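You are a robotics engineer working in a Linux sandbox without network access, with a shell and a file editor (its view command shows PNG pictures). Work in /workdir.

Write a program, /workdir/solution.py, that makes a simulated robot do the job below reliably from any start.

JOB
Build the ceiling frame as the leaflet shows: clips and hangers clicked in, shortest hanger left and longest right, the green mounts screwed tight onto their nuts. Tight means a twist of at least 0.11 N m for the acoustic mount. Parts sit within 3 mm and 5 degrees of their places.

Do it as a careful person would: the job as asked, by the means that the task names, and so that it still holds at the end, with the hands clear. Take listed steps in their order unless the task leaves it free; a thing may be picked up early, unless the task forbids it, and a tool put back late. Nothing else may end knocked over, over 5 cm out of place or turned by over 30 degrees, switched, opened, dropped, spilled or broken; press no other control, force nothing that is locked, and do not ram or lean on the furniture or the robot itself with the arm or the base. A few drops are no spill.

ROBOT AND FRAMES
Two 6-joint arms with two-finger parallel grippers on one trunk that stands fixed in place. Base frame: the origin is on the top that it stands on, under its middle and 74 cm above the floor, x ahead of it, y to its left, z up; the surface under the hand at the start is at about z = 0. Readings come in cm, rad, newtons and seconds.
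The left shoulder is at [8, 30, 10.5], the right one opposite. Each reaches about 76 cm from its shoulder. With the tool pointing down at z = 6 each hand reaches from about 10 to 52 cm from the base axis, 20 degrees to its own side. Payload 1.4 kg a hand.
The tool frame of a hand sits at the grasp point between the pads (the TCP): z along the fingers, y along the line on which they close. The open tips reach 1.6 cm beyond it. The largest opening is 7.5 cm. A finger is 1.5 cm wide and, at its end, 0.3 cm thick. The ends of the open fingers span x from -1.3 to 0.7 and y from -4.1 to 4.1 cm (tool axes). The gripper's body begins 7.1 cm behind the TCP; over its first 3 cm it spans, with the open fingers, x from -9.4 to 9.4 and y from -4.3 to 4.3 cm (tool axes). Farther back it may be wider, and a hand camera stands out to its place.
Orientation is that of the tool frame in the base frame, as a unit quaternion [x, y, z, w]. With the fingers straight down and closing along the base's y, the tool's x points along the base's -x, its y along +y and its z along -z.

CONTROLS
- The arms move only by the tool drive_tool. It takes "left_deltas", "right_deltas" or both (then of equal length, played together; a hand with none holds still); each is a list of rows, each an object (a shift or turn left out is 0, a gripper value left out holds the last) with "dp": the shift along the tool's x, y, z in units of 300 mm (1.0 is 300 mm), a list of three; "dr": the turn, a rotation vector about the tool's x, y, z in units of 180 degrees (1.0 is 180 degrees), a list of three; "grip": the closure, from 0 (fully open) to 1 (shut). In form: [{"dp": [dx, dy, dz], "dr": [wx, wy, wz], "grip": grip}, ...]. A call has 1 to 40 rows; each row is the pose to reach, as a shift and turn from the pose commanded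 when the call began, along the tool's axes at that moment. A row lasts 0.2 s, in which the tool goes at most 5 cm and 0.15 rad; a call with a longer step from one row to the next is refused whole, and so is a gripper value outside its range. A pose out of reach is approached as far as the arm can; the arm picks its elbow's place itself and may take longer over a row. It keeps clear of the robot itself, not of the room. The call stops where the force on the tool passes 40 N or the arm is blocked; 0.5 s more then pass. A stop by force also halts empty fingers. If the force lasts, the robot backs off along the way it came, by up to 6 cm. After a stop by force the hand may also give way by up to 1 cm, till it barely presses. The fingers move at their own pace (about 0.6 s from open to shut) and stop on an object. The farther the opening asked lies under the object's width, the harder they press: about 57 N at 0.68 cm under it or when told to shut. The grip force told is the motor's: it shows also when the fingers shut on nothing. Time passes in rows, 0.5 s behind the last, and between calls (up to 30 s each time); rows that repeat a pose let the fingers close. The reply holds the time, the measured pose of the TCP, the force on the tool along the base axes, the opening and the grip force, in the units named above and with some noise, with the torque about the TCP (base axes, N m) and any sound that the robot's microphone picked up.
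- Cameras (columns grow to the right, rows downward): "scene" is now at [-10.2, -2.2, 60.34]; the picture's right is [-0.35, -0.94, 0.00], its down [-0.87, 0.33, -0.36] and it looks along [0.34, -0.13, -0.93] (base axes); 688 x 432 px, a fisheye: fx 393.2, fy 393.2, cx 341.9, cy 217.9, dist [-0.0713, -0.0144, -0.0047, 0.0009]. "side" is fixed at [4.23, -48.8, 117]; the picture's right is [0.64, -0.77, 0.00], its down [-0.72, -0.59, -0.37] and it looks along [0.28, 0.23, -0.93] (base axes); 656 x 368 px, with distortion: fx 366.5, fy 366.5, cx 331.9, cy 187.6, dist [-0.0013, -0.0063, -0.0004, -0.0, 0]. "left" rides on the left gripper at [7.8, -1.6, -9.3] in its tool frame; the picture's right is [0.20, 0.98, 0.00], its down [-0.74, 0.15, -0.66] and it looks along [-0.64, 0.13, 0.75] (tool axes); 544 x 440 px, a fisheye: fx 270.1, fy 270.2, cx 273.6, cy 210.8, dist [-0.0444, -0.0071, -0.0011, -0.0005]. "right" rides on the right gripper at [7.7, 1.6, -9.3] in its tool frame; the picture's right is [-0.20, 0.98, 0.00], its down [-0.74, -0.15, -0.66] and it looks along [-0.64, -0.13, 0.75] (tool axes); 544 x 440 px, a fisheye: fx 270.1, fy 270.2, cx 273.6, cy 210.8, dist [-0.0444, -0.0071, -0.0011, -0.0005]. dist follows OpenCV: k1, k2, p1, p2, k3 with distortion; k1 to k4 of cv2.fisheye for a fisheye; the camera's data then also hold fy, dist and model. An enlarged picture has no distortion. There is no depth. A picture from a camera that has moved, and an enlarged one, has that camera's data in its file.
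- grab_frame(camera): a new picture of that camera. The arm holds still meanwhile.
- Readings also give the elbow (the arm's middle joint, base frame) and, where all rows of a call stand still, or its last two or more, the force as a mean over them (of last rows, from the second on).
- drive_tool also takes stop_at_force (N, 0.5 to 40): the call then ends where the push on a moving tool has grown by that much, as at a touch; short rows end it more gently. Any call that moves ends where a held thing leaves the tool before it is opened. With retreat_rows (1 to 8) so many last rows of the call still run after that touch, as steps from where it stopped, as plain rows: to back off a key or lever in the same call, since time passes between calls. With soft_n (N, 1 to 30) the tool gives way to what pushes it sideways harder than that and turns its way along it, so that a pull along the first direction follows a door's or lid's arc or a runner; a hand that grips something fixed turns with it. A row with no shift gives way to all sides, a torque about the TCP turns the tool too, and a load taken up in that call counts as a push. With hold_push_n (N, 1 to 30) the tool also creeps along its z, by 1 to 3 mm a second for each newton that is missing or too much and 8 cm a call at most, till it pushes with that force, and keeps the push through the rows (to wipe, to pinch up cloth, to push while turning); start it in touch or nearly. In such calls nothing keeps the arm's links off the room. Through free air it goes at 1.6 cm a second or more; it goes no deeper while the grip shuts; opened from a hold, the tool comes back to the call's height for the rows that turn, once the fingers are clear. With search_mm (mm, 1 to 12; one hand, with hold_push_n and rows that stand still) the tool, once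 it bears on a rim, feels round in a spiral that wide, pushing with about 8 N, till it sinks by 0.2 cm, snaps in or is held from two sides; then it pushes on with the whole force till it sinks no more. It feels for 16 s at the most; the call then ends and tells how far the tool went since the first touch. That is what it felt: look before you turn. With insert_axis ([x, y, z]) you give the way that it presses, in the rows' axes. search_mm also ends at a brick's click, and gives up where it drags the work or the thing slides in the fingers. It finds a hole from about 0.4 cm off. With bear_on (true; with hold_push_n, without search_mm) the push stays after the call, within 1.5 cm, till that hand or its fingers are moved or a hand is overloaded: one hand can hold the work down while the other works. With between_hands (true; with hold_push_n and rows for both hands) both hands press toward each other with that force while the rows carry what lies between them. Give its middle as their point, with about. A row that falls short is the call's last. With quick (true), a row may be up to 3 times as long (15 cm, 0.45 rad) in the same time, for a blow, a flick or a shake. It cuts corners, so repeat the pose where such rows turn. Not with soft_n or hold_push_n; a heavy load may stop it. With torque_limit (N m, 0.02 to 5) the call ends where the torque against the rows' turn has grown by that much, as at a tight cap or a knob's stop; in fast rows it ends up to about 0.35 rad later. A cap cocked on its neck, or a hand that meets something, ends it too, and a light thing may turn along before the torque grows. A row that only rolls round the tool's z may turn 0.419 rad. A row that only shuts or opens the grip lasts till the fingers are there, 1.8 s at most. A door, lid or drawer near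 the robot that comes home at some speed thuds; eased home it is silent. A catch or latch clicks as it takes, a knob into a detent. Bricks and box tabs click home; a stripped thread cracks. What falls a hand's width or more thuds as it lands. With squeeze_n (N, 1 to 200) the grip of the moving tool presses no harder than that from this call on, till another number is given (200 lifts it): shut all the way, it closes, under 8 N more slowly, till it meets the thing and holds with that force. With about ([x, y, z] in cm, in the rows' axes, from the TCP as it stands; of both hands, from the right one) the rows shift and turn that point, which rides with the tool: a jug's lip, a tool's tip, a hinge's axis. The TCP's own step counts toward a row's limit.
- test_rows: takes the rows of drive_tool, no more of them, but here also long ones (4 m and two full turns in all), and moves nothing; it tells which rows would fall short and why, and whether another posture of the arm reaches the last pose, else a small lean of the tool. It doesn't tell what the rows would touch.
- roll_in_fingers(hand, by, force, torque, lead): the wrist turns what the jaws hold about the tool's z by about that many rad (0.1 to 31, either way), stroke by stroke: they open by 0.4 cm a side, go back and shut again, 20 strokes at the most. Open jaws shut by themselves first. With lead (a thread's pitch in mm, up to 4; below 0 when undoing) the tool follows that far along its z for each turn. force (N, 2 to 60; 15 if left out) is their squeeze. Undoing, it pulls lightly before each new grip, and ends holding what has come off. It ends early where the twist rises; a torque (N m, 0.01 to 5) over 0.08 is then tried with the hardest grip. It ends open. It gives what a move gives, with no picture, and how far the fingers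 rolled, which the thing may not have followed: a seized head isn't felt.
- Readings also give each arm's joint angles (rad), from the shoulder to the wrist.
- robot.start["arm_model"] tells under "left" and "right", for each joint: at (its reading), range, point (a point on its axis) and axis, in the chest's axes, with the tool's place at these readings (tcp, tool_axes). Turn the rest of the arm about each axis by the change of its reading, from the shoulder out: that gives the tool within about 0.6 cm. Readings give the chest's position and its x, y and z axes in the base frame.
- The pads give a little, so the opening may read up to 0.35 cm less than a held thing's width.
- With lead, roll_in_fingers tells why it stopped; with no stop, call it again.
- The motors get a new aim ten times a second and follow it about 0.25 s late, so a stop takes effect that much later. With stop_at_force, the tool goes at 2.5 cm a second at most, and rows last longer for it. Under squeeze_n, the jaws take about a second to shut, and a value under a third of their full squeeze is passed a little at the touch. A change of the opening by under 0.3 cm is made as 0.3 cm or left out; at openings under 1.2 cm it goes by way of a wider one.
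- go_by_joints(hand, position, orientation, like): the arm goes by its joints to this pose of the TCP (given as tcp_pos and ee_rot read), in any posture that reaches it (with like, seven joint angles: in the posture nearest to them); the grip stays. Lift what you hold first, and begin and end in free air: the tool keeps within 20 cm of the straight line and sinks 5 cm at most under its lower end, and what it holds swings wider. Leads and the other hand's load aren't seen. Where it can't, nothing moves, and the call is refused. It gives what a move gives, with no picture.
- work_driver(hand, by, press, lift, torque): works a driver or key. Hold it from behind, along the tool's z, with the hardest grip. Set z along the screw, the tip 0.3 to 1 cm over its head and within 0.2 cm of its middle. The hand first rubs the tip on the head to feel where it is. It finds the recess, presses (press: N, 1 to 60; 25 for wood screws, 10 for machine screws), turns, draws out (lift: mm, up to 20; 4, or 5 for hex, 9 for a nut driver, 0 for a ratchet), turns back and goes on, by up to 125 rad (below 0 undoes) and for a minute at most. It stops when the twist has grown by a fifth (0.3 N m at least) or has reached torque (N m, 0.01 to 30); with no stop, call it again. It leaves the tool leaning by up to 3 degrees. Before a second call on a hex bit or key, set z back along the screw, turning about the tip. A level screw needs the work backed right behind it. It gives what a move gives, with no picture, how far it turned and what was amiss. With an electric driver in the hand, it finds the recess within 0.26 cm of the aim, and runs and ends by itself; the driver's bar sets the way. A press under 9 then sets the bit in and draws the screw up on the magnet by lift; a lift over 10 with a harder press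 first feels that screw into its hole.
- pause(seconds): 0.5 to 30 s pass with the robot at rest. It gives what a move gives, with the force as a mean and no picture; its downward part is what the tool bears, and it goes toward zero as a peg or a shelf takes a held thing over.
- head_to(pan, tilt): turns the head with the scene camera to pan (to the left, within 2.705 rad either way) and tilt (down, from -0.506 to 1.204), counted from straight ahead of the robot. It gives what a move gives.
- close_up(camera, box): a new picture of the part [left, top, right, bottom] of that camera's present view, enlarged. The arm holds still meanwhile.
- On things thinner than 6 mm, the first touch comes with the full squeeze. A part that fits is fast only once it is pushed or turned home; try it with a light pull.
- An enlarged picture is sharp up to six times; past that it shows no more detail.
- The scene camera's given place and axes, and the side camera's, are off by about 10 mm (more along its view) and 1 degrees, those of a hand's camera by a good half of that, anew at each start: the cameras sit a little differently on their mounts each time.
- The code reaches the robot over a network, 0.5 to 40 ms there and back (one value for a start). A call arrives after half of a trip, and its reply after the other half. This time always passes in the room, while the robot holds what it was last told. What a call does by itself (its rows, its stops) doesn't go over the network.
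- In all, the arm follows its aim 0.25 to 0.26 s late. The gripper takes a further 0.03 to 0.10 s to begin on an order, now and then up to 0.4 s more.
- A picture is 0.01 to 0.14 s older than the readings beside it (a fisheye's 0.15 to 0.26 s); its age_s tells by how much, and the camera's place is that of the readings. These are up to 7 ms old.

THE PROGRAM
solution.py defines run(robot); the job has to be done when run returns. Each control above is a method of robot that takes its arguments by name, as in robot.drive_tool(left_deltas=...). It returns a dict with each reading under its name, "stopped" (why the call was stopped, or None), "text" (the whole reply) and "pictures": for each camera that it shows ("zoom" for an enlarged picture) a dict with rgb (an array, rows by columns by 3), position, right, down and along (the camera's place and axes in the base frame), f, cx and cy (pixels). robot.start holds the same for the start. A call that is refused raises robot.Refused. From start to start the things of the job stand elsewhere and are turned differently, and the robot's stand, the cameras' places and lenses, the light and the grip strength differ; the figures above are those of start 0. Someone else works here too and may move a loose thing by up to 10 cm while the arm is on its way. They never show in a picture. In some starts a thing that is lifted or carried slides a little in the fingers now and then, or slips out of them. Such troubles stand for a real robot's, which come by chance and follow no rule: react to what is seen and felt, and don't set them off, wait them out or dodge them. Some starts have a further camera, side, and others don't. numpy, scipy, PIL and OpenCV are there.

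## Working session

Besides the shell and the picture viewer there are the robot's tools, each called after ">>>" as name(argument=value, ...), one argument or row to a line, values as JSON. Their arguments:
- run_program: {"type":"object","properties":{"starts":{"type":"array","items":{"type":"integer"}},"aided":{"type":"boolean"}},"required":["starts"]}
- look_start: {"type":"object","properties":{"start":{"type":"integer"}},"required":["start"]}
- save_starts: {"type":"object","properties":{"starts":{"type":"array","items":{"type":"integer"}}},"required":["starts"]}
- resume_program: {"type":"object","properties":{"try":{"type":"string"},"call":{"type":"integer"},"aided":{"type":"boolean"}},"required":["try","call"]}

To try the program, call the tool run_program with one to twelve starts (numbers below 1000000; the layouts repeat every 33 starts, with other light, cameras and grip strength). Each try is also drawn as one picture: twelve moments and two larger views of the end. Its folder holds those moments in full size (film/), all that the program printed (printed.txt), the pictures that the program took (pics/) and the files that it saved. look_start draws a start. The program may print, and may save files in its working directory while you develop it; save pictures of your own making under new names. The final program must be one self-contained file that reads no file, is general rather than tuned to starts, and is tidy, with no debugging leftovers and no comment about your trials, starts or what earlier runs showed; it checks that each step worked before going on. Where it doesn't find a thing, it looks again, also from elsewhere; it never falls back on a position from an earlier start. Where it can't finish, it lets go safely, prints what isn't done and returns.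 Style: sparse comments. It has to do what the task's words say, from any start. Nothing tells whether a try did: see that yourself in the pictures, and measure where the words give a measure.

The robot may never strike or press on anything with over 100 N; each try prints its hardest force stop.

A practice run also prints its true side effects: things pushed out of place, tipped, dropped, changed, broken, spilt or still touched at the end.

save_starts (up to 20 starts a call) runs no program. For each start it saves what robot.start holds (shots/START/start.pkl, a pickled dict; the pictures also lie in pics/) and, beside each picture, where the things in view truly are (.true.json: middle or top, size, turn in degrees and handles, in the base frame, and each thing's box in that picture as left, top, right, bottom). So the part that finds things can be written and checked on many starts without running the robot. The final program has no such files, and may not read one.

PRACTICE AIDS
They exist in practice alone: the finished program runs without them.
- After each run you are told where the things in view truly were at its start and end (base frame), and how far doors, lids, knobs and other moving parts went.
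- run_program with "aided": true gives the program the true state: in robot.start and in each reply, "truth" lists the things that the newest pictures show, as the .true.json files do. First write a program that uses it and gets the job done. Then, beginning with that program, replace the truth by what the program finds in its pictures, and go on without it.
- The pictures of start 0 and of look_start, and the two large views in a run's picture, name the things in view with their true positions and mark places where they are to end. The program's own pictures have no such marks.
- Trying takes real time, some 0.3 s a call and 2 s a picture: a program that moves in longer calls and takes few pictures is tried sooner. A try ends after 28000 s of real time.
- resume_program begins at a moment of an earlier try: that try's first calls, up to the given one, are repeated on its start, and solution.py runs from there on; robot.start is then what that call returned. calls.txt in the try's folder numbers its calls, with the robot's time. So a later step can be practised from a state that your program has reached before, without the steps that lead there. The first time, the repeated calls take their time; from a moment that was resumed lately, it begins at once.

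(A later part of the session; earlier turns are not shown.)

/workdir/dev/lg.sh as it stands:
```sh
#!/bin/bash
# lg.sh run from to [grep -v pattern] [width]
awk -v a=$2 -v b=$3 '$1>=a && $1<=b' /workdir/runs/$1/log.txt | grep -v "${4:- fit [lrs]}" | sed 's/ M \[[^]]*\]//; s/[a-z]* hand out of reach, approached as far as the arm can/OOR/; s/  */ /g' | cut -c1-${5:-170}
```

```bash
cd /workdir; dev/lg.sh 051_start207 575 594 | cut -c1-120 | grep -v "close_up"; echo; grep " HOP \| EXAM \|PRINT\|KNOWN" runs/051_start210/log.txt | awk '($1>300 && $1<1000)' | awk '{$2=""; print}' | cut -c1-150 | awk 'NR<=4 || NR%3==0' | head -30
```

```text
 575 859.9 HOP clip right [ 52.6 -70.6 1.5] lean 36 to [42.9 -6.7 4.9] lean 36 w 5.4 PLACE cost 4.9
 576 863.1 . drive r 13 [ 18.41 -49.59 13.57] F [ 0.6 -1. -0.3] w 6.28 0.1 
 578 864.1 > pick right clip 
 579 867.0 . drive r 11 [ 48.9 -69.25 7.36] F [-1.2 1.5 -0.2] w 7.49 0.2 
 581 869.0 . drive r 5 [ 50.53 -70.15 5.27] F [-3.9 2.8 -0.9] w 7.49 0.1 
 583 870.8 . drive r 4 [ 51.09 -70.74 4.13] F [ 2.4 -2.2 1. ] w 7.49 0.1 
 584 871.7 . drive r 2 [ 51. -70.84 3.98] F [-3.5 3.1 -1.1] w 7.49 0.0 
 585 873.4 . drive r 2 {'squeeze_n': 200} [ 51.06 -70.89 3.97] F [ 1.6 -0.7 1.8] w 5.3 56.4 
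 586 874.9 . drive r 5 [ 51.04 -70.76 7.85] F [-2.5 2.5 -0.3] w 5.3 56.1 
 588 876.2 HOP clip right [ 52.9 -70.4 1.5] lean 36 to [42.9 -6.7 4.9] lean 36 w 5.4 PLACE cost 3.7
 589 879.8 . drive r 9 [ 55.89 -50.5 31.39] F [-2.7 1. -3.6] w 5.3 56.5 
 589 879.8 PRINT INJECTED clip [ 20. -33. 30.]
 590 881.1 . drive r 4 [ 58.07 -34.64 31.96] F [ 3.5 -0.5 2.9] w 7.49 0.0 heard: thud, thud, thud
 591 882.1 . drive r 2 [ 58.11 -34.51 31.96] F [ 1. -0.6 2.1] w 7.49 0.0 heard: thud, thud
 593 885.0 . drive r 2 [ 58.07 -34.61 31.99] F [1.1 0.5 0.2] w 0.0 38.5 
 593 885.0 ! trouble in fit the clip is gone
 593 885.0 PRINT Setback: the clip is gone
 594 886.0 > survey clip
 594 886.0 > search_by_change 

301  PRINT INJECTED short channel [-8. 23. 9.]
305  PRINT Setback: the short channel is gone
316  EXAM short channel around [ 5. 24. 2.] score 0.13 at [-1.8 22.2 2.6] tilt 17 [([-6.0, 25.0, 1.0], 0), ([-6.0, 24.0, 2.0], 17)]
324  EXAM short channel around [-0. 11. 7.] score 0.18 at [4.7 1.4 2.7] tilt 27 []
340  EXAM short channel around [0. 9. 4.] score -0.01 at [7.3 2. 1.5] tilt 54 [([-8.0, 2.0, 2.0], 0), ([7.0, 2.0, 2.0], 0)]
399  EXAM short channel around [-33. 54. 1.] score 0.10 at [-33.8 57.4 4.4] tilt 49 []
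423  EXAM short channel around [6. 9. 4.] score -0.02 at [6. 2.2 1.3] tilt 3 [([7.0, 2.0, 2.0], 0)]
453  EXAM short channel around [ 5. 22. 2.] score 0.17 at [-4.7 19.2 4.4] tilt 57 [([-6.0, 25.0, 1.0], 0), ([-6.0, 24.0, 2.0], 17)]
478  EXAM short channel around [-9. 12. 4.] score 0.23 at [-6.9 18. 5. ] tilt 19 [([-8.0, 2.0, 2.0], 0)]
535  EXAM short channel around [-9. 0. 4.] score 0.21 at [-7.9 -2. 2.3] tilt 53 [([-8.0, 2.0, 2.0], 0)]
562  EXAM short channel around [-0. 11. 7.] score 0.12 at [4.7 1. 3. ] tilt 21 []
586  EXAM short channel around [-6. -6. 4.] score 0.20 at [-8.8 -3.4 2.2] tilt 7 [([-8.0, 2.0, 2.0], 0)]
626  HOP short channel left [31.8 43. 2.5] lean 18 to [35.4 20.8 5.4] lean 8 w 4.7 PLACE cost 3.0
653  EXAM short channel around [-5. 22. 2.] score 0.26 at [-5. 21.7 2.5] tilt 17 [([-6.0, 25.0, 1.0], 0), ([-6.0, 24.0, 2.0], 17)]
661  PRINT Setback: the short channel is gone
693  EXAM short channel around [-3. 12. 4.] score 0.19 at [-5.7 20.3 3.8] tilt 19 [([-8.0, 2.0, 2.0], 0)]
743  EXAM short channel around [-33. 54. 1.] score 0.11 at [-31.3 58.9 1.6] tilt 34 []
769  EXAM short channel around [-9. 48. 1.] score 0.05 at [-2.2 43.8 2.1] tilt 32 [([-4.0, 42.0, 1.0], 0)]
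796  EXAM short channel around [-5. 22. 2.] score 0.19 at [-5.1 21.3 2.8] tilt 17 [([-6.0, 24.0, 1.0], 0), ([-6.0, 24.0, 2.0], 17)]
854  EXAM short channel around [-3. 0. 4.] score 0.23 at [-7.9 -2. 2.3] tilt 53 [([-8.0, 2.0, 2.0], 0), ([7.0, 2.0, 2.0], 0)]
882  EXAM short channel around [-5. 22. 2.] score 0.19 at [-5. 21.5 2.4] tilt 17 [([-6.0, 24.0, 1.0], 0), ([-6.0, 24.0, 2.0], 17)]
909  EXAM short channel around [27. 54. 1.] score 0.11 at [22. 57.9 2.8] tilt 48 []
962  EXAM short channel around [ 9. 15. 4.] score 0.03 at [6.4 3.4 0.7] tilt 14 []
974  HOP none
983  HOP aside [16.27 50.97 0.7 ] tilt 17
```

```bash
cd /workdir && grep " HOP \| EXAM \|PRINT" runs/051_start210/log.txt | awk '($1>1800 && $1<2330)' | awk '{$2=""; print}' | cut -c1-140 | head -50; dev/lg.sh 051_start222 1136 1150 | cut -c1-150
```

```text
1809  HOP mount left [52.7 51.2 1.5] lean 24 to [36.1 10.4 17. ] lean 24 w 3.8 PLACE cost 3.2
1810  PRINT INJECTED mount [ 6. -6. 21.]
1814  PRINT Setback: the mount is gone
1825  EXAM mount around [ 5. -6. 4.] score 0.50 at [ 7.2 -5.4 3.5] tilt 76 [([7.0, -3.0, 3.0], 76)]
1826  HOP none
1826  HOP snatch mount left [43.7 15.3 3.5] lean 1 to [43.7 16.6 4.8] lean 1 w 3.8 rough spot cost 1.7
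1834  HOP none
1834  HOP aside [28.39 47.51 1.54] tilt 76
1857  EXAM mount around [12. 47. 2.] score 0.00 at [12.3 41.7 3.1] tilt 37 [([19.0, 41.0, 2.0], 0)]
1865  EXAM mount around [-9. 25. 2.] score 0.61 at [-9.2 25. 1.8] tilt 81 [([-10.0, 27.0, 2.0], 81)]
1866  HOP mount left [57.5 59.7 1.5] lean 40 to [36. 10.6 16.9] lean 40 w 3.8 PLACE cost 4.8
1879  HOP mount left [57.5 59.4 1.5] lean 40 to [36. 10.6 16.9] lean 40 w 3.8 PLACE cost 4.0
1902  HOP mount left [36.4 10.3 15. ] lean 16 to [36.3 20.9 15. ] lean 16 w 3.8 PLACE cost 3.4
1912  HOP mount left [36.5 10.4 15.1] lean 16 to [36.3 20.9 15. ] lean 16 w 3.8 PLACE cost 3.0
1979  HOP mount left [27.6 45.9 1.7] lean 3 to [27.6 54.7 2.9] lean 3 w 3.8 spot cost 10.7
1992  HOP mount left [27.7 46. 1.7] lean 3 to [31.9 55.6 2.9] lean 3 w 3.8 spot cost 10.3
2006  HOP mount left [33.3 55.2 1.7] lean 35 to [41.6 50.3 3.3] lean 48 w 3.8 spot cost 7.5
2015  HOP mount left [33.5 55.2 1.7] lean 35 to [28.6 62.2 3.3] lean 48 w 3.8 spot cost 6.8
2028  HOP mount left [29.3 62.6 1.5] lean 16 to [36.3 10.5 17. ] lean 16 w 3.8 PLACE cost 3.3
2040  HOP mount left [29.2 62.4 1.5] lean 16 to [36.3 10.5 17. ] lean 16 w 3.8 PLACE cost 3.1
2063  HOP mount left [36.4 10.3 15. ] lean 16 to [36.5 31.3 13. ] lean 16 w 3.8 PLACE cost 3.3
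2074  HOP mount left [36.4 10.3 15. ] lean 16 to [36.5 31.3 13. ] lean 16 w 3.8 PLACE cost 2.9
2141  HOP none
2141  HOP snatch mount left [52.3 29.4 1.5] lean 41 to [51.8 29.3 3.3] lean 41 w 3.2 rough spot cost 1.2
2146  PRINT Setback: the mount is gone
2159  EXAM mount around [16. 9. 1.] score 0.48 at [15.6 8.8 1.8] tilt 180 []
2160  HOP none
2160  HOP snatch mount left [52.3 29.4 1.5] lean 40 to [52. 29.8 3.3] lean 40 w 3.2 rough spot cost 3.5
2162  PRINT Setback: the mount is gone
2173  EXAM mount around [16. 9. 1.] score 0.47 at [15.6 8.8 1.9] tilt 180 []
2174  HOP none
2174  HOP snatch mount left [52.3 29.4 1.5] lean 39 to [51.6 29.3 3.7] lean 39 w 3.2 rough spot cost 4.0
2176  PRINT Setback: the mount is gone
2188  EXAM mount around [-31. -22. 2.] score -0.68 at [-33.3 -25.7 1.1] tilt 61 []
2196  EXAM mount around [16. 9. 1.] score 0.46 at [15.5 8.8 1.9] tilt 179 []
2197  HOP none
2197  HOP snatch mount left [52.2 29.4 1.5] lean 38 to [51.7 29.2 3.6] lean 38 w 3.2 rough spot cost 3.6
2199  PRINT Setback: the mount is gone
2210  EXAM mount around [16. 9. 1.] score 0.47 at [15.6 8.8 1.8] tilt 179 []
2211  HOP none
2211  HOP snatch mount left [52.3 29.4 1.5] lean 40 to [52.1 30. 3.5] lean 40 w 3.2 rough spot cost 4.7
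2215  PRINT Setback: the mount is gone
2226  EXAM mount around [16. 9. 1.] score 0.48 at [15.7 8.8 1.8] tilt 180 []
2227  HOP none
2227  HOP snatch mount left [52.3 29.4 1.5] lean 42 to [51.7 29.2 3.5] lean 42 w 3.2 rough spot cost 5.1
2229  PRINT Setback: the mount is gone
2241  EXAM mount around [-31. -22. 2.] score -0.83 at [-33.5 -25.2 0.2] tilt 56 []
2249  EXAM mount around [16. 9. 1.] score 0.31 at [15.6 9. 1.7] tilt 179 []
2257  EXAM mount around [ 2. -16. 4.] score 0.07 at [ 6.8 -11.1 5.8] tilt 63 []
2258  HOP none
1136 1721.3 . drive l 2 [36.2 12.75 19.5 ] F [-0.5 0.1 -1.9] w 3.62 51.8 
1137 1721.3 AIM [-0.02 -0.01 1.53] [-0.12 0.25 -0.89]
1138 1723.3 . drive l 3 [36.31 12.81 19.16] F [ 2.4 -0.3 1.3] w 3.62 52.0 
1139 1724.3 . drive l 2 [36.32 12.8 19.14] F [ 1.2 -0.2 2.2] w 3.62 52.1 
1140 1725.2 . drive l 2 [36.37 12.76 19.13] F [-0.6 -0.3 2.5] w 3.62 52.2 
1141 1726.1 . drive l 2 [36.58 12.68 19.09] F [0.1 0.2 3.9] w 3.62 51.6 
1142 1727.1 . drive l 2 [36.39 12.75 19.11] F [-0.2 1.1 -0.6] w 3.62 51.4 
1143 1731.9 . drive l 2 {'hold_push_n': 8, 'search_mm': 4, 'insert_axis': [0.6412955465616842, 0.006670008061086874, 0.7672649691942356]} [36.87 10. 1
1143 1731.9 ! trouble in fit the mount is gone
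1143 1731.9 PRINT Setback: the mount is gone
1144 1732.9 > survey mount
1144 1732.9 > search_by_change 
1145 1734.2 . drive l 15 [39.54 24.44 19.01] F [ 0.2 -0.9 0.5] w 0.0 35.9 stopped in row 4 (left hand): the held thing left the tool; the commanded po
1145 1734.2 ! trouble in search_by_change the left arm was stopped: stopped in row 4 (left hand): the held thing left the tool; the commanded pose is 
1145 1734.2 PRINT Setback: the left arm was stopped: stopped in row 4 (left hand): the held thing left the tool; the commanded pose is now the measure
1145 1734.2 > search_by_hand 
1146 1737.0 . drive l 11 [18.69 49.72 13.57] F [0.7 1.3 1.3] w 0.0 36.5 
1147 1740.0 . drive r 12 [33.38 -6.83 17.12] F [-1.8 0. 0.1] w 7.5 0.1 
1150 1743.8 . drive r 12 [ 28.51 -36.69 13.42] F [1.1 0.1 0.5] w 7.5 0.1 
```

```bash
cd /workdir && wc -l src/*.py && ls && ls runs 2>/dev/null | tail -5
```

```text
   197 src/00_geometry.py
   207 src/10_models.py
   283 src/20_vision.py
    91 src/30_kinematics.py
   298 src/40_arm.py
   309 src/50_table.py
   222 src/60_planning.py
   249 src/70_job.py
   331 src/80_skills.py
  2187 total
dev
exp
out
pics
runs
shots
solution.py
src
start0
051_start222
051_start225
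051_start228
051_start233
051_start236
```

```bash
cd /workdir && cat src/60_planning.py
```

```text
# ---------------------------------------------------------------- planning

BACK = shift(z=-4)


def off_body(arm, q, held=None):
    """How far the hand, with what it holds, keeps from the stand and from its own upper arm."""
    frames, balls = chain(arm.base, q), GUARD * (1, arm.side, 1, 1)
    if held:
        balls = np.vstack([balls, held.balls_in_hand()])
    middles = apply(frames[-1], balls[:, :3])
    offset, upper = middles - frames[1][..., None, :3, 3], frames[1][..., None, :3, 2]
    along = np.clip((offset * upper).sum(-1, keepdims=True), 0, 26.4)
    distance = np.minimum(np.linalg.norm(offset - along * upper, axis=-1) - 4.4, Obstacles(STAND).distance(middles))
    return (distance - balls[:, 3]).min(-1)


def clearance(arm, q, obstacles, opening, held=None):
    """The least distance between the arm, with what it holds, and anything else."""
    middles, radii = arm.balls(q, opening, held)
    distance = np.minimum(middles[..., 2], obstacles.distance(middles))
    return np.minimum(off_body(arm, q, held), (distance - radii).min(-1))


def route(arm, goal, obstacles, opening, random):
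    """Joint angles to pass through on a clear way to goal."""
    start = arm.q()
    ends = np.array([start, goal])
    room = clearance(arm, ends, obstacles, opening, arm.held)
    ends_at = arm.frames(ends)[-1][:, :3, 3]

    def clear(path, margin):
        q = between(path, 0.03)
        away = np.linalg.norm(arm.frames(q)[-1][:, None, :3, 3] - ends_at, axis=-1)
        wanted = np.minimum((room + away * margin / 10 - 0.2).min(1), margin)
        return all((clearance(arm, q[k::4], obstacles, opening, arm.held) >= wanted[k::4]).all()
                   for k in range(min(4, len(q))))

    for margin, wildness in itertools.product((2.0, 1.2), (0.0, 0.04, 0.08, 0.15, 0.3, 0.5, 0.8)):
        paths = []
        for _ in range(60 if wildness else 1):
            vias = start + np.outer((random.uniform(0, 0.35), random.uniform(0.65, 1)), goal - start)
            vias += wildness * (random.normal(size=6) * 0.5 + random.normal(size=(2, 6)) * 0.5
                                + [0, -1.0, 0, -0.6, 0, 0]) * [0.5, 1, 1, 1, 0.5, 1]
            paths.append([start, *np.clip(vias, LOW + 0.03, HIGH - 0.03), goal])
        for path in sorted(paths, key=lambda path: np.abs(np.diff(path, axis=0)).sum()):
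            if clear(path, margin):
                return path
    return None


def effort(arm, tools):
    """How awkward each tool pose is for the arm; infinite where it is out of reach or too near the table."""
    cost = np.full(tools.shape[:-2], np.inf)
    where = np.array(tools[..., 2, 2] < -0.3)
    v = arm.calibration.values
    q = joints(arm.base @ twist(v[:6]), tools[where]) - v[6:12]
    spare = np.minimum(room_in_joints(q), q[:, 2] - 0.17) - (0.015 if arm.held else 0.035)
    where[where.copy()] = spare > 0
    tools, q, spare = tools[where], q[spare > 0], spare[spare > 0]
    balls = hand_balls(5, arm.side)[[0, 1, 2, 3, -14, -13, -9, -7, -6, -4, -1]]
    low = (apply(tools, balls[:, :3])[..., 2] - balls[:, 3]).min(-1) < 0.1
    room, near = np.full(len(q), 9.0), ~low & (tools[:, 0, 3] < 30)
    if near.any():
        room[near] = off_body(arm, q[near] - v[12:18] * gravity_torques(q[near]))
    stretched = np.interp(q[:, 2], (0.2, 0.55, 0.8), (3, 0.5, 0))
    cost[where] = (1.5 * (1 + tools[:, 2, 2]) + 0.02 / (spare + 0.02) + stretched
                   + 0.4 * np.maximum(3.5 - room, 0) ** 2 + np.where(low | (room < 0), np.inf, 0))
    return cost


def opening_for(arm, tools, width, obstacles):
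    """The widest of a few openings with which the hand has room in these poses, or None."""
    for opening in np.minimum(width + np.array([2.2, 1.6, 1.1]), 7.5):
        if clearance(arm, arm.solve(np.array(tools)), obstacles, opening).min() > 0.1:
            return opening


class Hop:
    """One carry of a part: by which arm, in which grasp, to which pose, and that in a rest or at a place."""

    def __init__(self, cost, part, arm, grasp, pose, rest, place=None):
        self.cost, self.part, self.arm, self.grasp = cost, part, arm, grasp
        self.pose, self.rest, self.place = pose, rest, place


def free_spots(table, part, obstacles, random, room, rest):
    """Poses on the table in which the part has room in this rest, many of them near where it is."""
    kind = part.kind
    poses = turn('z', random.integers(24, size=4000) * 15 * DEG)
    poses[:, :2, 3] = random.uniform((8, -70), (56, 70), (4000, 2))
    poses[::4, :2, 3] = random.normal(part.middle()[:2], 9, (1000, 2))
    poses = poses @ rest @ turn('z', np.pi * random.integers(2, size=4000))
    feet = apply(poses, kind.balls[:, :3]) * [1, 1, 0]
    free = table.on_top(feet, 8).all(1) & (obstacles.distance(feet).min(1) > room)
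    return poses[free][:(150 if kind is MOUNT else 300 if part.fallen() else 700)]


def plan(table, arms, part, random, regrasps, price):
    """The first hop of the best way to bring a part to a place of its kind, by way of the table if need be."""
    kind, obstacles, places = part.kind, table.obstacles(but=[part]), table.places_for(part)
    stops = [(part.pose, part.rest, None)]
    for rest in part.rests() if regrasps else ():
        stops += [(pose, rest, None) for pose in free_spots(table, part, obstacles, random, 4 - price / 3, rest)]
    spots = len(stops)
    stops += [(table.jig @ place @ alike, None, place) for place in places for alike in kind.alike]
    grasps = [grasp for grasp in (kind.all_grasps if part.fallen() else kind.grasps) if grasp.price <= price]
    grasps += [part.grasp] * part.held()
    holds = np.array([grasp.pose for grasp in grasps])
    holds[-1] = inv(part.in_hand) if part.held() else holds[-1]
    tools = np.array([stop[0] for stop in stops])[:, None] @ holds
    above = tools @ BACK
    above[1:spots] = shift(z=2) @ tools[1:spots] @ shift(z=-1)
    above[spots:] = shift(z=kind.entry + 1.5) @ tools[spots:]
    cost = np.array([effort(arm, tools) + effort(arm, above) for arm in arms]) + [grasp.price for grasp in grasps]
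    cost[:, spots:] *= [2 if grasp.final else np.inf for grasp in grasps]
    cost[:, np.outer([stop[1] is not part.rest for stop in stops], [grasp.rough for grasp in grasps])] = np.inf
    for a, arm in enumerate(arms):
        cost[a] += arm.reluctance(tools)
    checked = set()
    if part.held():
        first = [arm.held is part for arm in arms].index(True), 0, len(grasps) - 1
        cost[:, 0], cost[first] = np.inf, 0
        checked.add(first)

    def passes(a, p, g):
        if (a, p, g) not in checked:
            checked.add((a, p, g))
            way = tools[p, g], tools[p, g] @ shift(z=-1), above[p, g]
            if not opening_for(arms[a], way, grasps[g].width - 0.3 * (p >= spots), obstacles):
                cost[a, p, g] = np.inf
        return np.isfinite(cost[a, p, g])

    for _ in range(600):
        ahead = [np.r_[np.full(spots, np.inf), np.zeros(len(stops) - spots)]]
        for _ in range(1 + regrasps):
            holding = (cost + ahead[-1][:, None])[:, 1:].min(1)
            ahead.append(np.minimum(ahead[0], 2.5 + (cost + holding[:, None]).min((0, 2))))
        total, p, hops = ahead[-1][0], 0, []
        if not np.isfinite(total):
            return None
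        for remaining in ahead[-2::-1]:
            if p < spots:
                then = cost + remaining[:, None]
                then[:, 0] = np.inf
                a, g = np.unravel_index((cost[:, p] + then.min(1)).argmin(), holding.shape)
                hops.append((a, g, p, then[a, :, g].argmin()))
                p = hops[-1][3]
        if all([passes(a, p, g) and passes(a, to, g) for a, g, p, to in hops]):
            a, g, _, to = hops[0]
            return Hop(total, part, arms[a], grasps[g], *stops[to])
    return None


def next_hop(table, arms, parts, random):
    """The best hop for any of the parts; simple ways are tried first."""
    hops = []
    for regrasps, price, fair in ((0, 0.8, 6.5), (2, 0.8, 12), (4, 4, 0)):
        hops += [hop for part in parts if (hop := plan(table, arms, part, random, regrasps, price))]
        if any(hop.cost < fair for hop in hops):
            break
    return min(hops, key=lambda hop: hop.cost, default=None)


def snatch(table, arms, part, random, count=30000):
    """A first hop for a part that is hemmed in: the roomiest of many rough grasps from all sides."""
    kind, obstacles = part.kind, table.obstacles(but=[part])
    which = random.integers(len(kind.spans), size=count)
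    cants, depths = random.uniform(-0.45, 0.45, count), random.uniform(0.2, 0.9, count)
    holds = (random.choice(kind.alike, count) @ np.array([span for span, _ in kind.spans])[which]
             @ turn('x', np.pi * random.integers(2, size=count)) @ turn('y', random.uniform(0, 2 * np.pi, count))
             @ turn('x', cants) @ twist(np.outer(depths - 1.6, (0, 0, 1, 0, 0, 0))))
    tools = part.pose @ holds
    hops = []
    for arm, (i, (_, width)) in itertools.product(arms, enumerate(kind.spans)):
        some = np.flatnonzero(which == i)
        cost = effort(arm, tools[some]) + effort(arm, tools[some] @ BACK) + arm.reluctance(tools[some])
        some, cost = some[np.isfinite(cost)], cost[np.isfinite(cost)]
        if len(some):
            balls = hand_balls(width + 1.1, arm.side)
            own = (kind.shape.distance(apply(holds[some], balls[:, :3])) - balls[:, 3]).min(1)
            way = np.array([tools[some] @ shift(z=-back) for back in (0, 1, 2.5, 4)] + [shift(z=1.5) @ tools[some]])
            room = clearance(arm, arm.solve(way), obstacles, width + 1.1).min(0)
            cost += 4 * np.abs(cants[some]) - 2 * depths[some] + 1 / np.clip(room + 0.2, 1e-3, 1.5)
            cost += 20 * np.maximum(0.65 - np.abs(tools[some, 2, 0]), 0) * (part.rest is ON_HEAD)
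            hops += [Hop(c, part, arm, Grasp(holds[j], width, False, 2), part.pose, part.rest)
                     for c, j in zip(cost, some) if c < 99 and own[some == j] > 0]
    return min(hops, key=lambda hop: hop.cost, default=None)


def spot_aside(table, arm, random):
    """A handy free pose and rest for the held part, or else those that it came from."""
    part, obstacles = arm.held, table.obstacles()
    ways = [(part.kind.rest(part.pose), part.rest)] if part.grasp.rough else [(rest, rest) for rest in part.rests()]
    if part.rest is ON_HEAD:
        # Let go aslant, the mount topples onto its side, from where it can be righted
        tool = part.pose @ inv(part.in_hand)
        ways.insert(0, (MOUNT.rest(tool @ turn('y', np.copysign(78 * DEG, -tool[2, 0])) @ part.in_hand), ON_SIDE))
    for tilt, rest in ways:
        poses = free_spots(table, part, obstacles, random, 3, tilt)
        tools = poses @ inv(part.in_hand)
        above = shift(z=2) @ tools @ shift(z=-1)
        cost = effort(arm, tools) + effort(arm, above)
        for i in np.argsort(cost)[:40]:
            if np.isfinite(cost[i]) and opening_for(arm, [tools[i], above[i]], part.width, obstacles):
                return poses[i], rest
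    return part.pose, part.rest


def turning_range(arm, seat, obstacles):
    """The longest row of tool poses, clockwise, in which the arm can hold the mount that sits at seat."""
    best = []
    for lean in range(0, 49, 6):
        grasps = pinches((0, 0, 2.75), 3.8, range(180, -360, -6), [lean], 0.8)
        tools = shift(*seat[:3, 3]) @ np.array([grasp.pose for grasp in grasps])
        q = arm.solve(np.array([tools, shift(z=1.5) @ tools]))
        free = ((room_in_joints(q) > 0.04) & (q[..., 2] > 0.25)).all(0) & (clearance(arm, q[0], obstacles, 5) > 0.6)
        ends = np.flatnonzero(np.diff(np.r_[0, free, 0])).reshape(-1, 2)
        for first, last in ends:
            if last - first > 1.1 * len(best):
                best = tools[first:last]
    return best
```

```bash
cd /workdir && cat src/80_skills.py
```

```text
# ---------------------------------------------------------------- handling

PATIENCE = 36
TIGHT = 0.5  # N m as read; well over what is asked plus the wrist's own friction

# Ways in for a part's lower end: outward, up, tilt in degrees
CLIP_WAY = [(0.35, 3.6, 6), (0.35, 3.5, 12), (0.35, 3.0, 12), (0.35, 2.6, 12), (0.35, 2.35, 12), (0, 2.35, 12),
            (-0.3, 2.35, 12), (-0.6, 2.35, 12), (-0.6, 2.35, 12), (-0.6, 2.25, 8), (-0.6, 2.1, 4),
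            (-0.6, 1.9, 0), (-0.5, 1.5, 0), (-0.2, 1.1, 0), (0, 0.7, 0), (0, 0.4, 0)]
CHANNEL_WAY = [(-0.3, 1.7, 2), (-0.5, 1.6, 4), (-0.5, 1.6, 4), (-0.5, 1.2, 4), (-0.5, 0.8, 4), (-0.5, 0.45, 4),
               (-0.5, 0.45, 4), (-0.1, 0.45, 4), (0.3, 0.45, 4), (0.75, 0.45, 4), (0.75, 0.45, 4), (0.75, 0.45, 2.6),
               (0.75, 0.4, 1.3), (0.75, 0.3, 0), (0.75, 0.3, 0), (0.35, 0.3, 0), (0, 0.3, 0)]


class Builder(Worker):
    def __init__(self, robot):
        super().__init__(robot)
        self.patience, self.lost = PATIENCE, {}

    def sight(self, arm, part):
        """Finds a loose part with the hand camera; returns its pose as the arm has to aim at it."""
        look, bodies = arm.look(part.corners(), 70), self.table.bodies(but=part)
        slides = np.linspace(-10, 10, 9) if part.kind in CHANNELS else ()
        fits = [look.find(part.kind.shape, part.pose @ shift(x), part.doubt(far, 7 * far), bodies, searches)
                for x, far, searches in [(0, 0.4, 1), (0, 1.1, 3)] + [(x, 1.1, 1) for x in slides]]
        fit = max(fits, key=lambda fit: fit.score + 0.03 * (fit is fits[0]) + 0.01 * fit.proof * (len(slides) > 0))
        if fit.score < 0.31 or fit.count < 60 or fit.proof < (-4 if len(slides) else -18):
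            raise Lost(part)
        part.lay(fit.world)
        part.vague = False
        return look.seen(fit)

    def look_at_held(self, arm, points=()):
        """Measures how the part sits in the fingers, in a picture that also takes in points."""
        part = arm.held
        look = arm.look(np.vstack([part.corners(arm.tool() @ part.in_hand), *points]), 70)
        fits, doubt = [], spread((0.25, 0.06, 0.25), (0.4 if part.kind in CHANNELS else 1.5, 3, 1.5))
        for widening in (1, 12):
            fits.append(look.view.locate(part.kind.shape, inv(arm.eye()) @ part.in_hand,
                                         moved(doubt * widening, inv(part.in_hand)), look.riders, 2 + widening // 4))
            if fits[0].score > 0.48:
                break
        fit = fits[-1] if fits[-1].score > fits[0].score + 0.04 else fits[0]
        if fit.score < 0.33:
            part.grasp = Grasp(part.grasp.pose, part.grasp.width, False, 2)
            raise Trouble(f'the {part.kind.name} is not seen in the fingers')
        part.in_hand = arm.eye() @ fit.pose
        look.riders.append((part.kind.shape, fit.pose, 0.1))
        return look

    def pick(self, arm, part, grasp):
        kind, tool = part.kind, part.pose @ grasp.pose
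        opening = opening_for(arm, [tool, tool @ shift(z=-1), tool @ BACK], grasp.width, self.table.obstacles([part]))
        opening = opening or grasp.width + 1.1
        self.travel(arm, arm.solve(tool @ BACK), opening)
        for back in (2, 0):
            seen = self.sight(arm, part)
            if np.greater(gap(tool, part.pose @ grasp.pose), (1.0, 8)).any():
                return
            there = arm.reach(seen @ grasp.pose @ shift(z=-back), step=0.7, within=0.15 + back / 10)
        if not there:
            raise Trouble(f'the fingers do not get to the {kind.name}')
        tool = arm.tool()
        width = arm.grip(0, squeeze_n=200)
        if width < 0.3 or abs(width - grasp.width + 0.1) > (1.5 if grasp.rough else 0.35):
            arm.grip(opening)
            raise Lost(part)
        part.in_hand, part.grasp, part.width, arm.held = inv(tool) @ seen, grasp, width, part
        part.in_hand[1, 3] -= apply(part.in_hand, [grasp.pose[:3, 3]])[0, 1]
        self.withdraw(arm)
        if not grasp.rough:
            self.look_at_held(arm)

    def let_go(self, arm, more):
        part = arm.release()
        arm.grip(min(arm.read('grip_width') + more, 7.5))
        part.vague = True
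        self.withdraw(arm)

    def put_down(self, arm, pose, rest):
        part = arm.held
        self.travel(arm, arm.solve(shift(z=2) @ pose @ inv(part.in_hand) @ shift(z=-1)))
        if not part.grasp.rough:
            self.look_at_held(arm)
        goal = pose @ inv(part.in_hand)
        arm.reach(shift(z=1.2) @ goal, within=0.5)
        arm.go(shift(z=0.6) @ goal, step=0.4)
        arm.feel_down(2.2)
        part.rest, part.lost = rest, rest is None
        self.let_go(arm, 2.2)
        part.lay(part.pose)

    def find_frame(self, look):
        fit = look.find(self.table.frame, self.table.jig, FIXED, (), 2)
        if fit.score < 0.3 and fit.count > 60:
            raise Trouble('the jig is not seen from the hand')
        look.learn(fit, self.table.jig, FIXED)
        return fit.pose

    def aim(self, arm, place):
        """The tool pose, as the arm has to aim, that has the held part at its place in the jig."""
        part, table = arm.held, self.table
        look = self.look_at_held(arm, [part.corners(table.jig @ place)])
        frame = self.find_frame(look)
        if part.kind is MOUNT:
            hanger = min(table.fitted, key=lambda other: gap(other.place, place)[0] + 99 * (other.kind not in HANGERS))
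            doubt = spread((0.15, 0.08, 0.04), 0.5)
            fit = look.view.locate(hanger.kind.shape, frame @ hanger.place, doubt, look.riders)
            frame = fit.pose @ inv(hanger.place) if fit.score > 0.4 else frame
        goal = look.camera @ frame @ place @ inv(part.in_hand)
        if not np.isfinite(effort(arm, goal)):
            raise Trouble(f'the {part.kind.name} cannot be fitted as it is held')
        return goal

    def line_up(self, arm, place):
        """Brings the held part to just over its place; returns the tool pose that has it home."""
        part, entry = arm.held, arm.held.kind.entry
        self.travel(arm, arm.solve(shift(z=entry + 1.5) @ self.table.jig @ place @ inv(part.in_hand)))
        goal = self.aim(arm, place)
        for _ in range(4):
            arm.reach(shift(z=entry + 0.5) @ goal, step=0.7, within=0.07)
            goal = self.aim(arm, place)
            off = (arm.tool() @ part.in_hand - goal @ part.in_hand)[:3, 3]
            if np.hypot(*off[:2]) < 0.15 and gap(arm.tool(), goal)[1] < 1.5:
                break
        return goal

    def hook_in(self, arm, goal, end, way):
        """Tilts the held part, lays its lower end against what it fits to, and rights it there."""
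        held = arm.held.in_hand
        ways = [np.array([goal @ held @ shift(s * (end + out), 0, up) @ turn('y', s * tilt * DEG)
                          @ shift(-s * end) @ inv(held) for out, up, tilt in way]) for s in SIDES]
        arm.trace(max(ways, key=lambda tools: min(room_in_joints(arm.solve(tools)).min(), 0.1)
                      + 0.01 * self.random.random()))

    def press_home(self, arm, snaps):
        """Pushes harder and harder till one more snap is heard."""
        q, force = arm.q(), 0
        while self.link.snaps == snaps and force < 42:
            force += 6
            if arm.push(q, force - 6, force)['stopped']:
                break
        else:
            arm.push(q, force, 0)
        if self.link.snaps == snaps:
            raise Trouble(f'the {arm.held.kind.name} does not click in')

    def inspect(self, arm, part, place):
        """Checks that a part lies at its place; where it does not, notes how it lies."""
        table, home = self.table, self.table.jig @ place
        look = arm.look(part.corners(home), 90)
        riders = list(look.riders)
        look.riders.append((part.kind.shape, inv(look.camera) @ home, 0.1))
        frame = self.find_frame(look)
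        fit = look.view.locate(part.kind.shape, frame @ place, spread(0.3, 2), riders + [(table.frame, frame, 0)], 3)
        if fit.score < 0.33:
            raise Lost(part)
        part.pose = table.jig @ inv(frame) @ fit.pose
        ends = [(s * part.kind.shape.high[0], 0, 1) for s in SIDES]
        if np.abs(apply(inv(home) @ part.pose, ends) - ends)[:, 1:].max() > 0.55:
            raise Trouble(f'the {part.kind.name} does not lie in its place')

    def seat(self, arm, turned):
        """Lowers the held part into its place and clicks it in if it clicks."""
        kind, snaps = arm.held.kind, self.link.snaps
        goal = self.line_up(arm, turned)
        if kind is CLIP:
            self.hook_in(arm, goal, 2.45, CLIP_WAY)
        elif kind in CHANNELS:
            self.hook_in(arm, goal, kind.shape.high[0], CHANNEL_WAY)
        else:
            arm.go(shift(z=1.1 if kind is MOUNT else 0.6) @ goal, step=0.3)
        arm.feel_down(2.0)
        if kind is MOUNT and (arm.tool() - goal)[2, 3] > 0.7:
            arm.feel_round(goal)
        if (arm.tool() - goal)[2, 3] > (0.7 if kind is MOUNT else 0.45) and self.link.snaps == snaps:
            raise Trouble(f'the {kind.name} does not go in')
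        if kind is CLIP or kind in HANGERS:
            self.press_home(arm, snaps)

    def fit(self, arm, pose, place):
        """Puts the held part into a place, which it is to fill in this pose."""
        part, turned = arm.held, inv(self.table.jig) @ pose
        try:
            self.seat(arm, turned)
        except Trouble as trouble:
            if part.kind is MOUNT and isinstance(trouble, Blocked):
                part.tried += [other for _, other in STEPS[-1] if other[2, 3] <= place[2, 3]]
            if arm.held:
                self.withdraw(arm)
            raise
        part.rest = None
        self.let_go(arm, 1.0)
        if part.kind in CHANNELS:
            self.inspect(arm, part, turned)
        self.table.fit_in(part, place)

    def find_on_rod(self, arm, part):
        """The axis of a mount as the arm has to aim at it, and the mount's height over its nut."""
        look = arm.look(part.corners(), 110)
        seat = self.find_frame(look) @ part.place
        fit = look.view.locate(MOUNT.shape, seat @ shift(z=0.2), spread(0.15, (0.3, 0.3, 0.01)), look.riders)
        if fit.score < 0.3:
            raise Trouble('the mount is not seen on its rod')
        return shift(*look.seen(fit)[:3, 3]), (inv(seat) @ fit.pose)[2, 3]

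    def tighten(self, arm, axis):
        """Turns on in small steps; tells whether the twist got high enough."""
        for _ in range(20):
            arm.trace([axis @ turn('z', -1.5 * DEG) @ inv(axis) @ arm.tool()] * 4)
            if arm.read('wrist_torque')[2] > TIGHT:
                return True
        return False

    def screw_down(self, part):
        """Turns a mount down its rod, stroke by stroke, till it is tight or is found not to be on the thread."""
        table = self.table
        tools, arm = max(((turning_range(arm, part.pose, table.obstacles([part])), arm) for arm in self.arms),
                         key=lambda pair: len(pair[0]))
        if len(tools) < 6:
            raise Trouble('there is no room to turn the mount')
        self.prepare(arm)
        self.travel(arm, arm.solve(shift(z=1.5) @ tools[0] @ shift(z=-1.5)), 5.6)
        axis, height = self.find_on_rod(arm, part)
        shorter = any(place[2, 3] < part.place[2, 3] for _, place in table.undone())
        if height < 0.24 and shorter and not part.turned and not any(place is part.place for place in part.tried):
            return table.take_out(part)
        tools = shift(*(axis - part.pose)[:3, 3] - (0, 0, 0.15)) @ tools
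        arm.reach(tools[0], step=0.7, within=0.2)
        stiff, stiff_strokes = False, 0
        while not part.fast and part.turned < 7 * 360 and stiff_strokes < 8:
            if abs(arm.grip(0, squeeze_n=40 if stiff else 16) - 3.7) > 0.3:
                break
            if stiff:
                part.fast, stiff = self.tighten(arm, axis), False
                stiff_strokes += 1
            else:
                stiff = bool(arm.trace([*tools[1:], tools[-1]], torque_limit=0.15)['stopped'])
            at = gap(tools, arm.tool())[1].argmin()
            part.turned += 6 * at + 1
            arm.grip(4.9)
            if not part.fast:
                arm.trace([*tools[at::-1], tools[0]])
        arm.grip(5.6, squeeze_n=200)
        self.withdraw(arm)
        if not part.fast:
            if part.turned >= 7 * 360:
                table.take_out(part)
            raise Trouble('the mount does not get tight')

    def prepare(self, arm):
        """Clears the way for an arm and calibrates it; tells whether plans made for it before still hold."""
        ready = arm.ready
        self.park(self.other(arm))
        self.calibrate(arm)
        return ready

    def recount(self, kind):
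        """Looks anew at the parts like one that is lacking, and then for it."""
        self.patience -= PATIENCE // 3
        for part in self.table.loose:
            part.vague |= part.kind in kind.family
        self.confirm()
        self.survey(self.lost.get(kind))

    def advance(self):
        """Does the next thing that the frame needs."""
        table = self.table
        for part in table.loose:
            if part.lost:
                table.loose.remove(part)
                self.lost[part.kind] = part
                return self.survey(part)
        for part in table.fitted:
            if not part.fast:
                return self.screw_down(part)
        kind = table.undone()[0][0]
        holder = next((arm for arm in self.arms if arm.held), None)
        parts = [holder.held] if holder else [part for part in table.loose if part.kind is kind]
        if not parts:
            return self.recount(kind)
        parts = [part for part in parts if part.rest is None] or parts
        hop = next_hop(table, self.arms, parts, self.random)
        if hop is None and holder:
            return self.put_down(holder, *spot_aside(table, holder, self.random))
        hop = hop or snatch(table, self.arms, parts[0], self.random)
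        if hop is None:
            parts[0].lost = True
            self.patience -= PATIENCE // 6
            raise Trouble(f'no way is found to take the {kind.name}')
        self.watch(hop.part)
        try:
            if hop.place is not None and holder:
                self.fit(holder, hop.pose, hop.place)
            elif holder:
                self.put_down(holder, hop.pose, hop.rest)
            elif self.prepare(hop.arm):
                self.pick(hop.arm, hop.part, hop.grasp)
        except Trouble:
            hop.arm.failed.append((hop.pose if holder else hop.part.pose) @ hop.grasp.pose)
            raise

    def finish(self):
        """Sets down what is still held and takes the hands clear."""
        for arm in self.arms:
            if arm.held:
                attempt(self.put_down, arm, *spot_aside(self.table, arm, self.random))
            attempt(self.park, arm)

    def build(self):
        self.find_jig()
        attempt(self.survey)
        while (left := len(self.table.undone())) and self.patience > 0:
            attempt(self.advance)
            self.patience = PATIENCE if len(self.table.undone()) < left else self.patience - 1
        self.finish()


def attempt(action, *arguments):
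    """Goes on after a step that has failed, or whose picture or pose could not be worked with."""
    try:
        action(*arguments)
    except (Trouble, ValueError, IndexError, cv2.error) as trouble:
        print('Setback:', trouble)


def run(robot):
    builder = Builder(robot)
    attempt(builder.build)
    undone = [kind.name for kind, _ in builder.table.undone()]
    print('Not done: ' + ', '.join(undone) if undone else 'The ceiling frame is built.')
```

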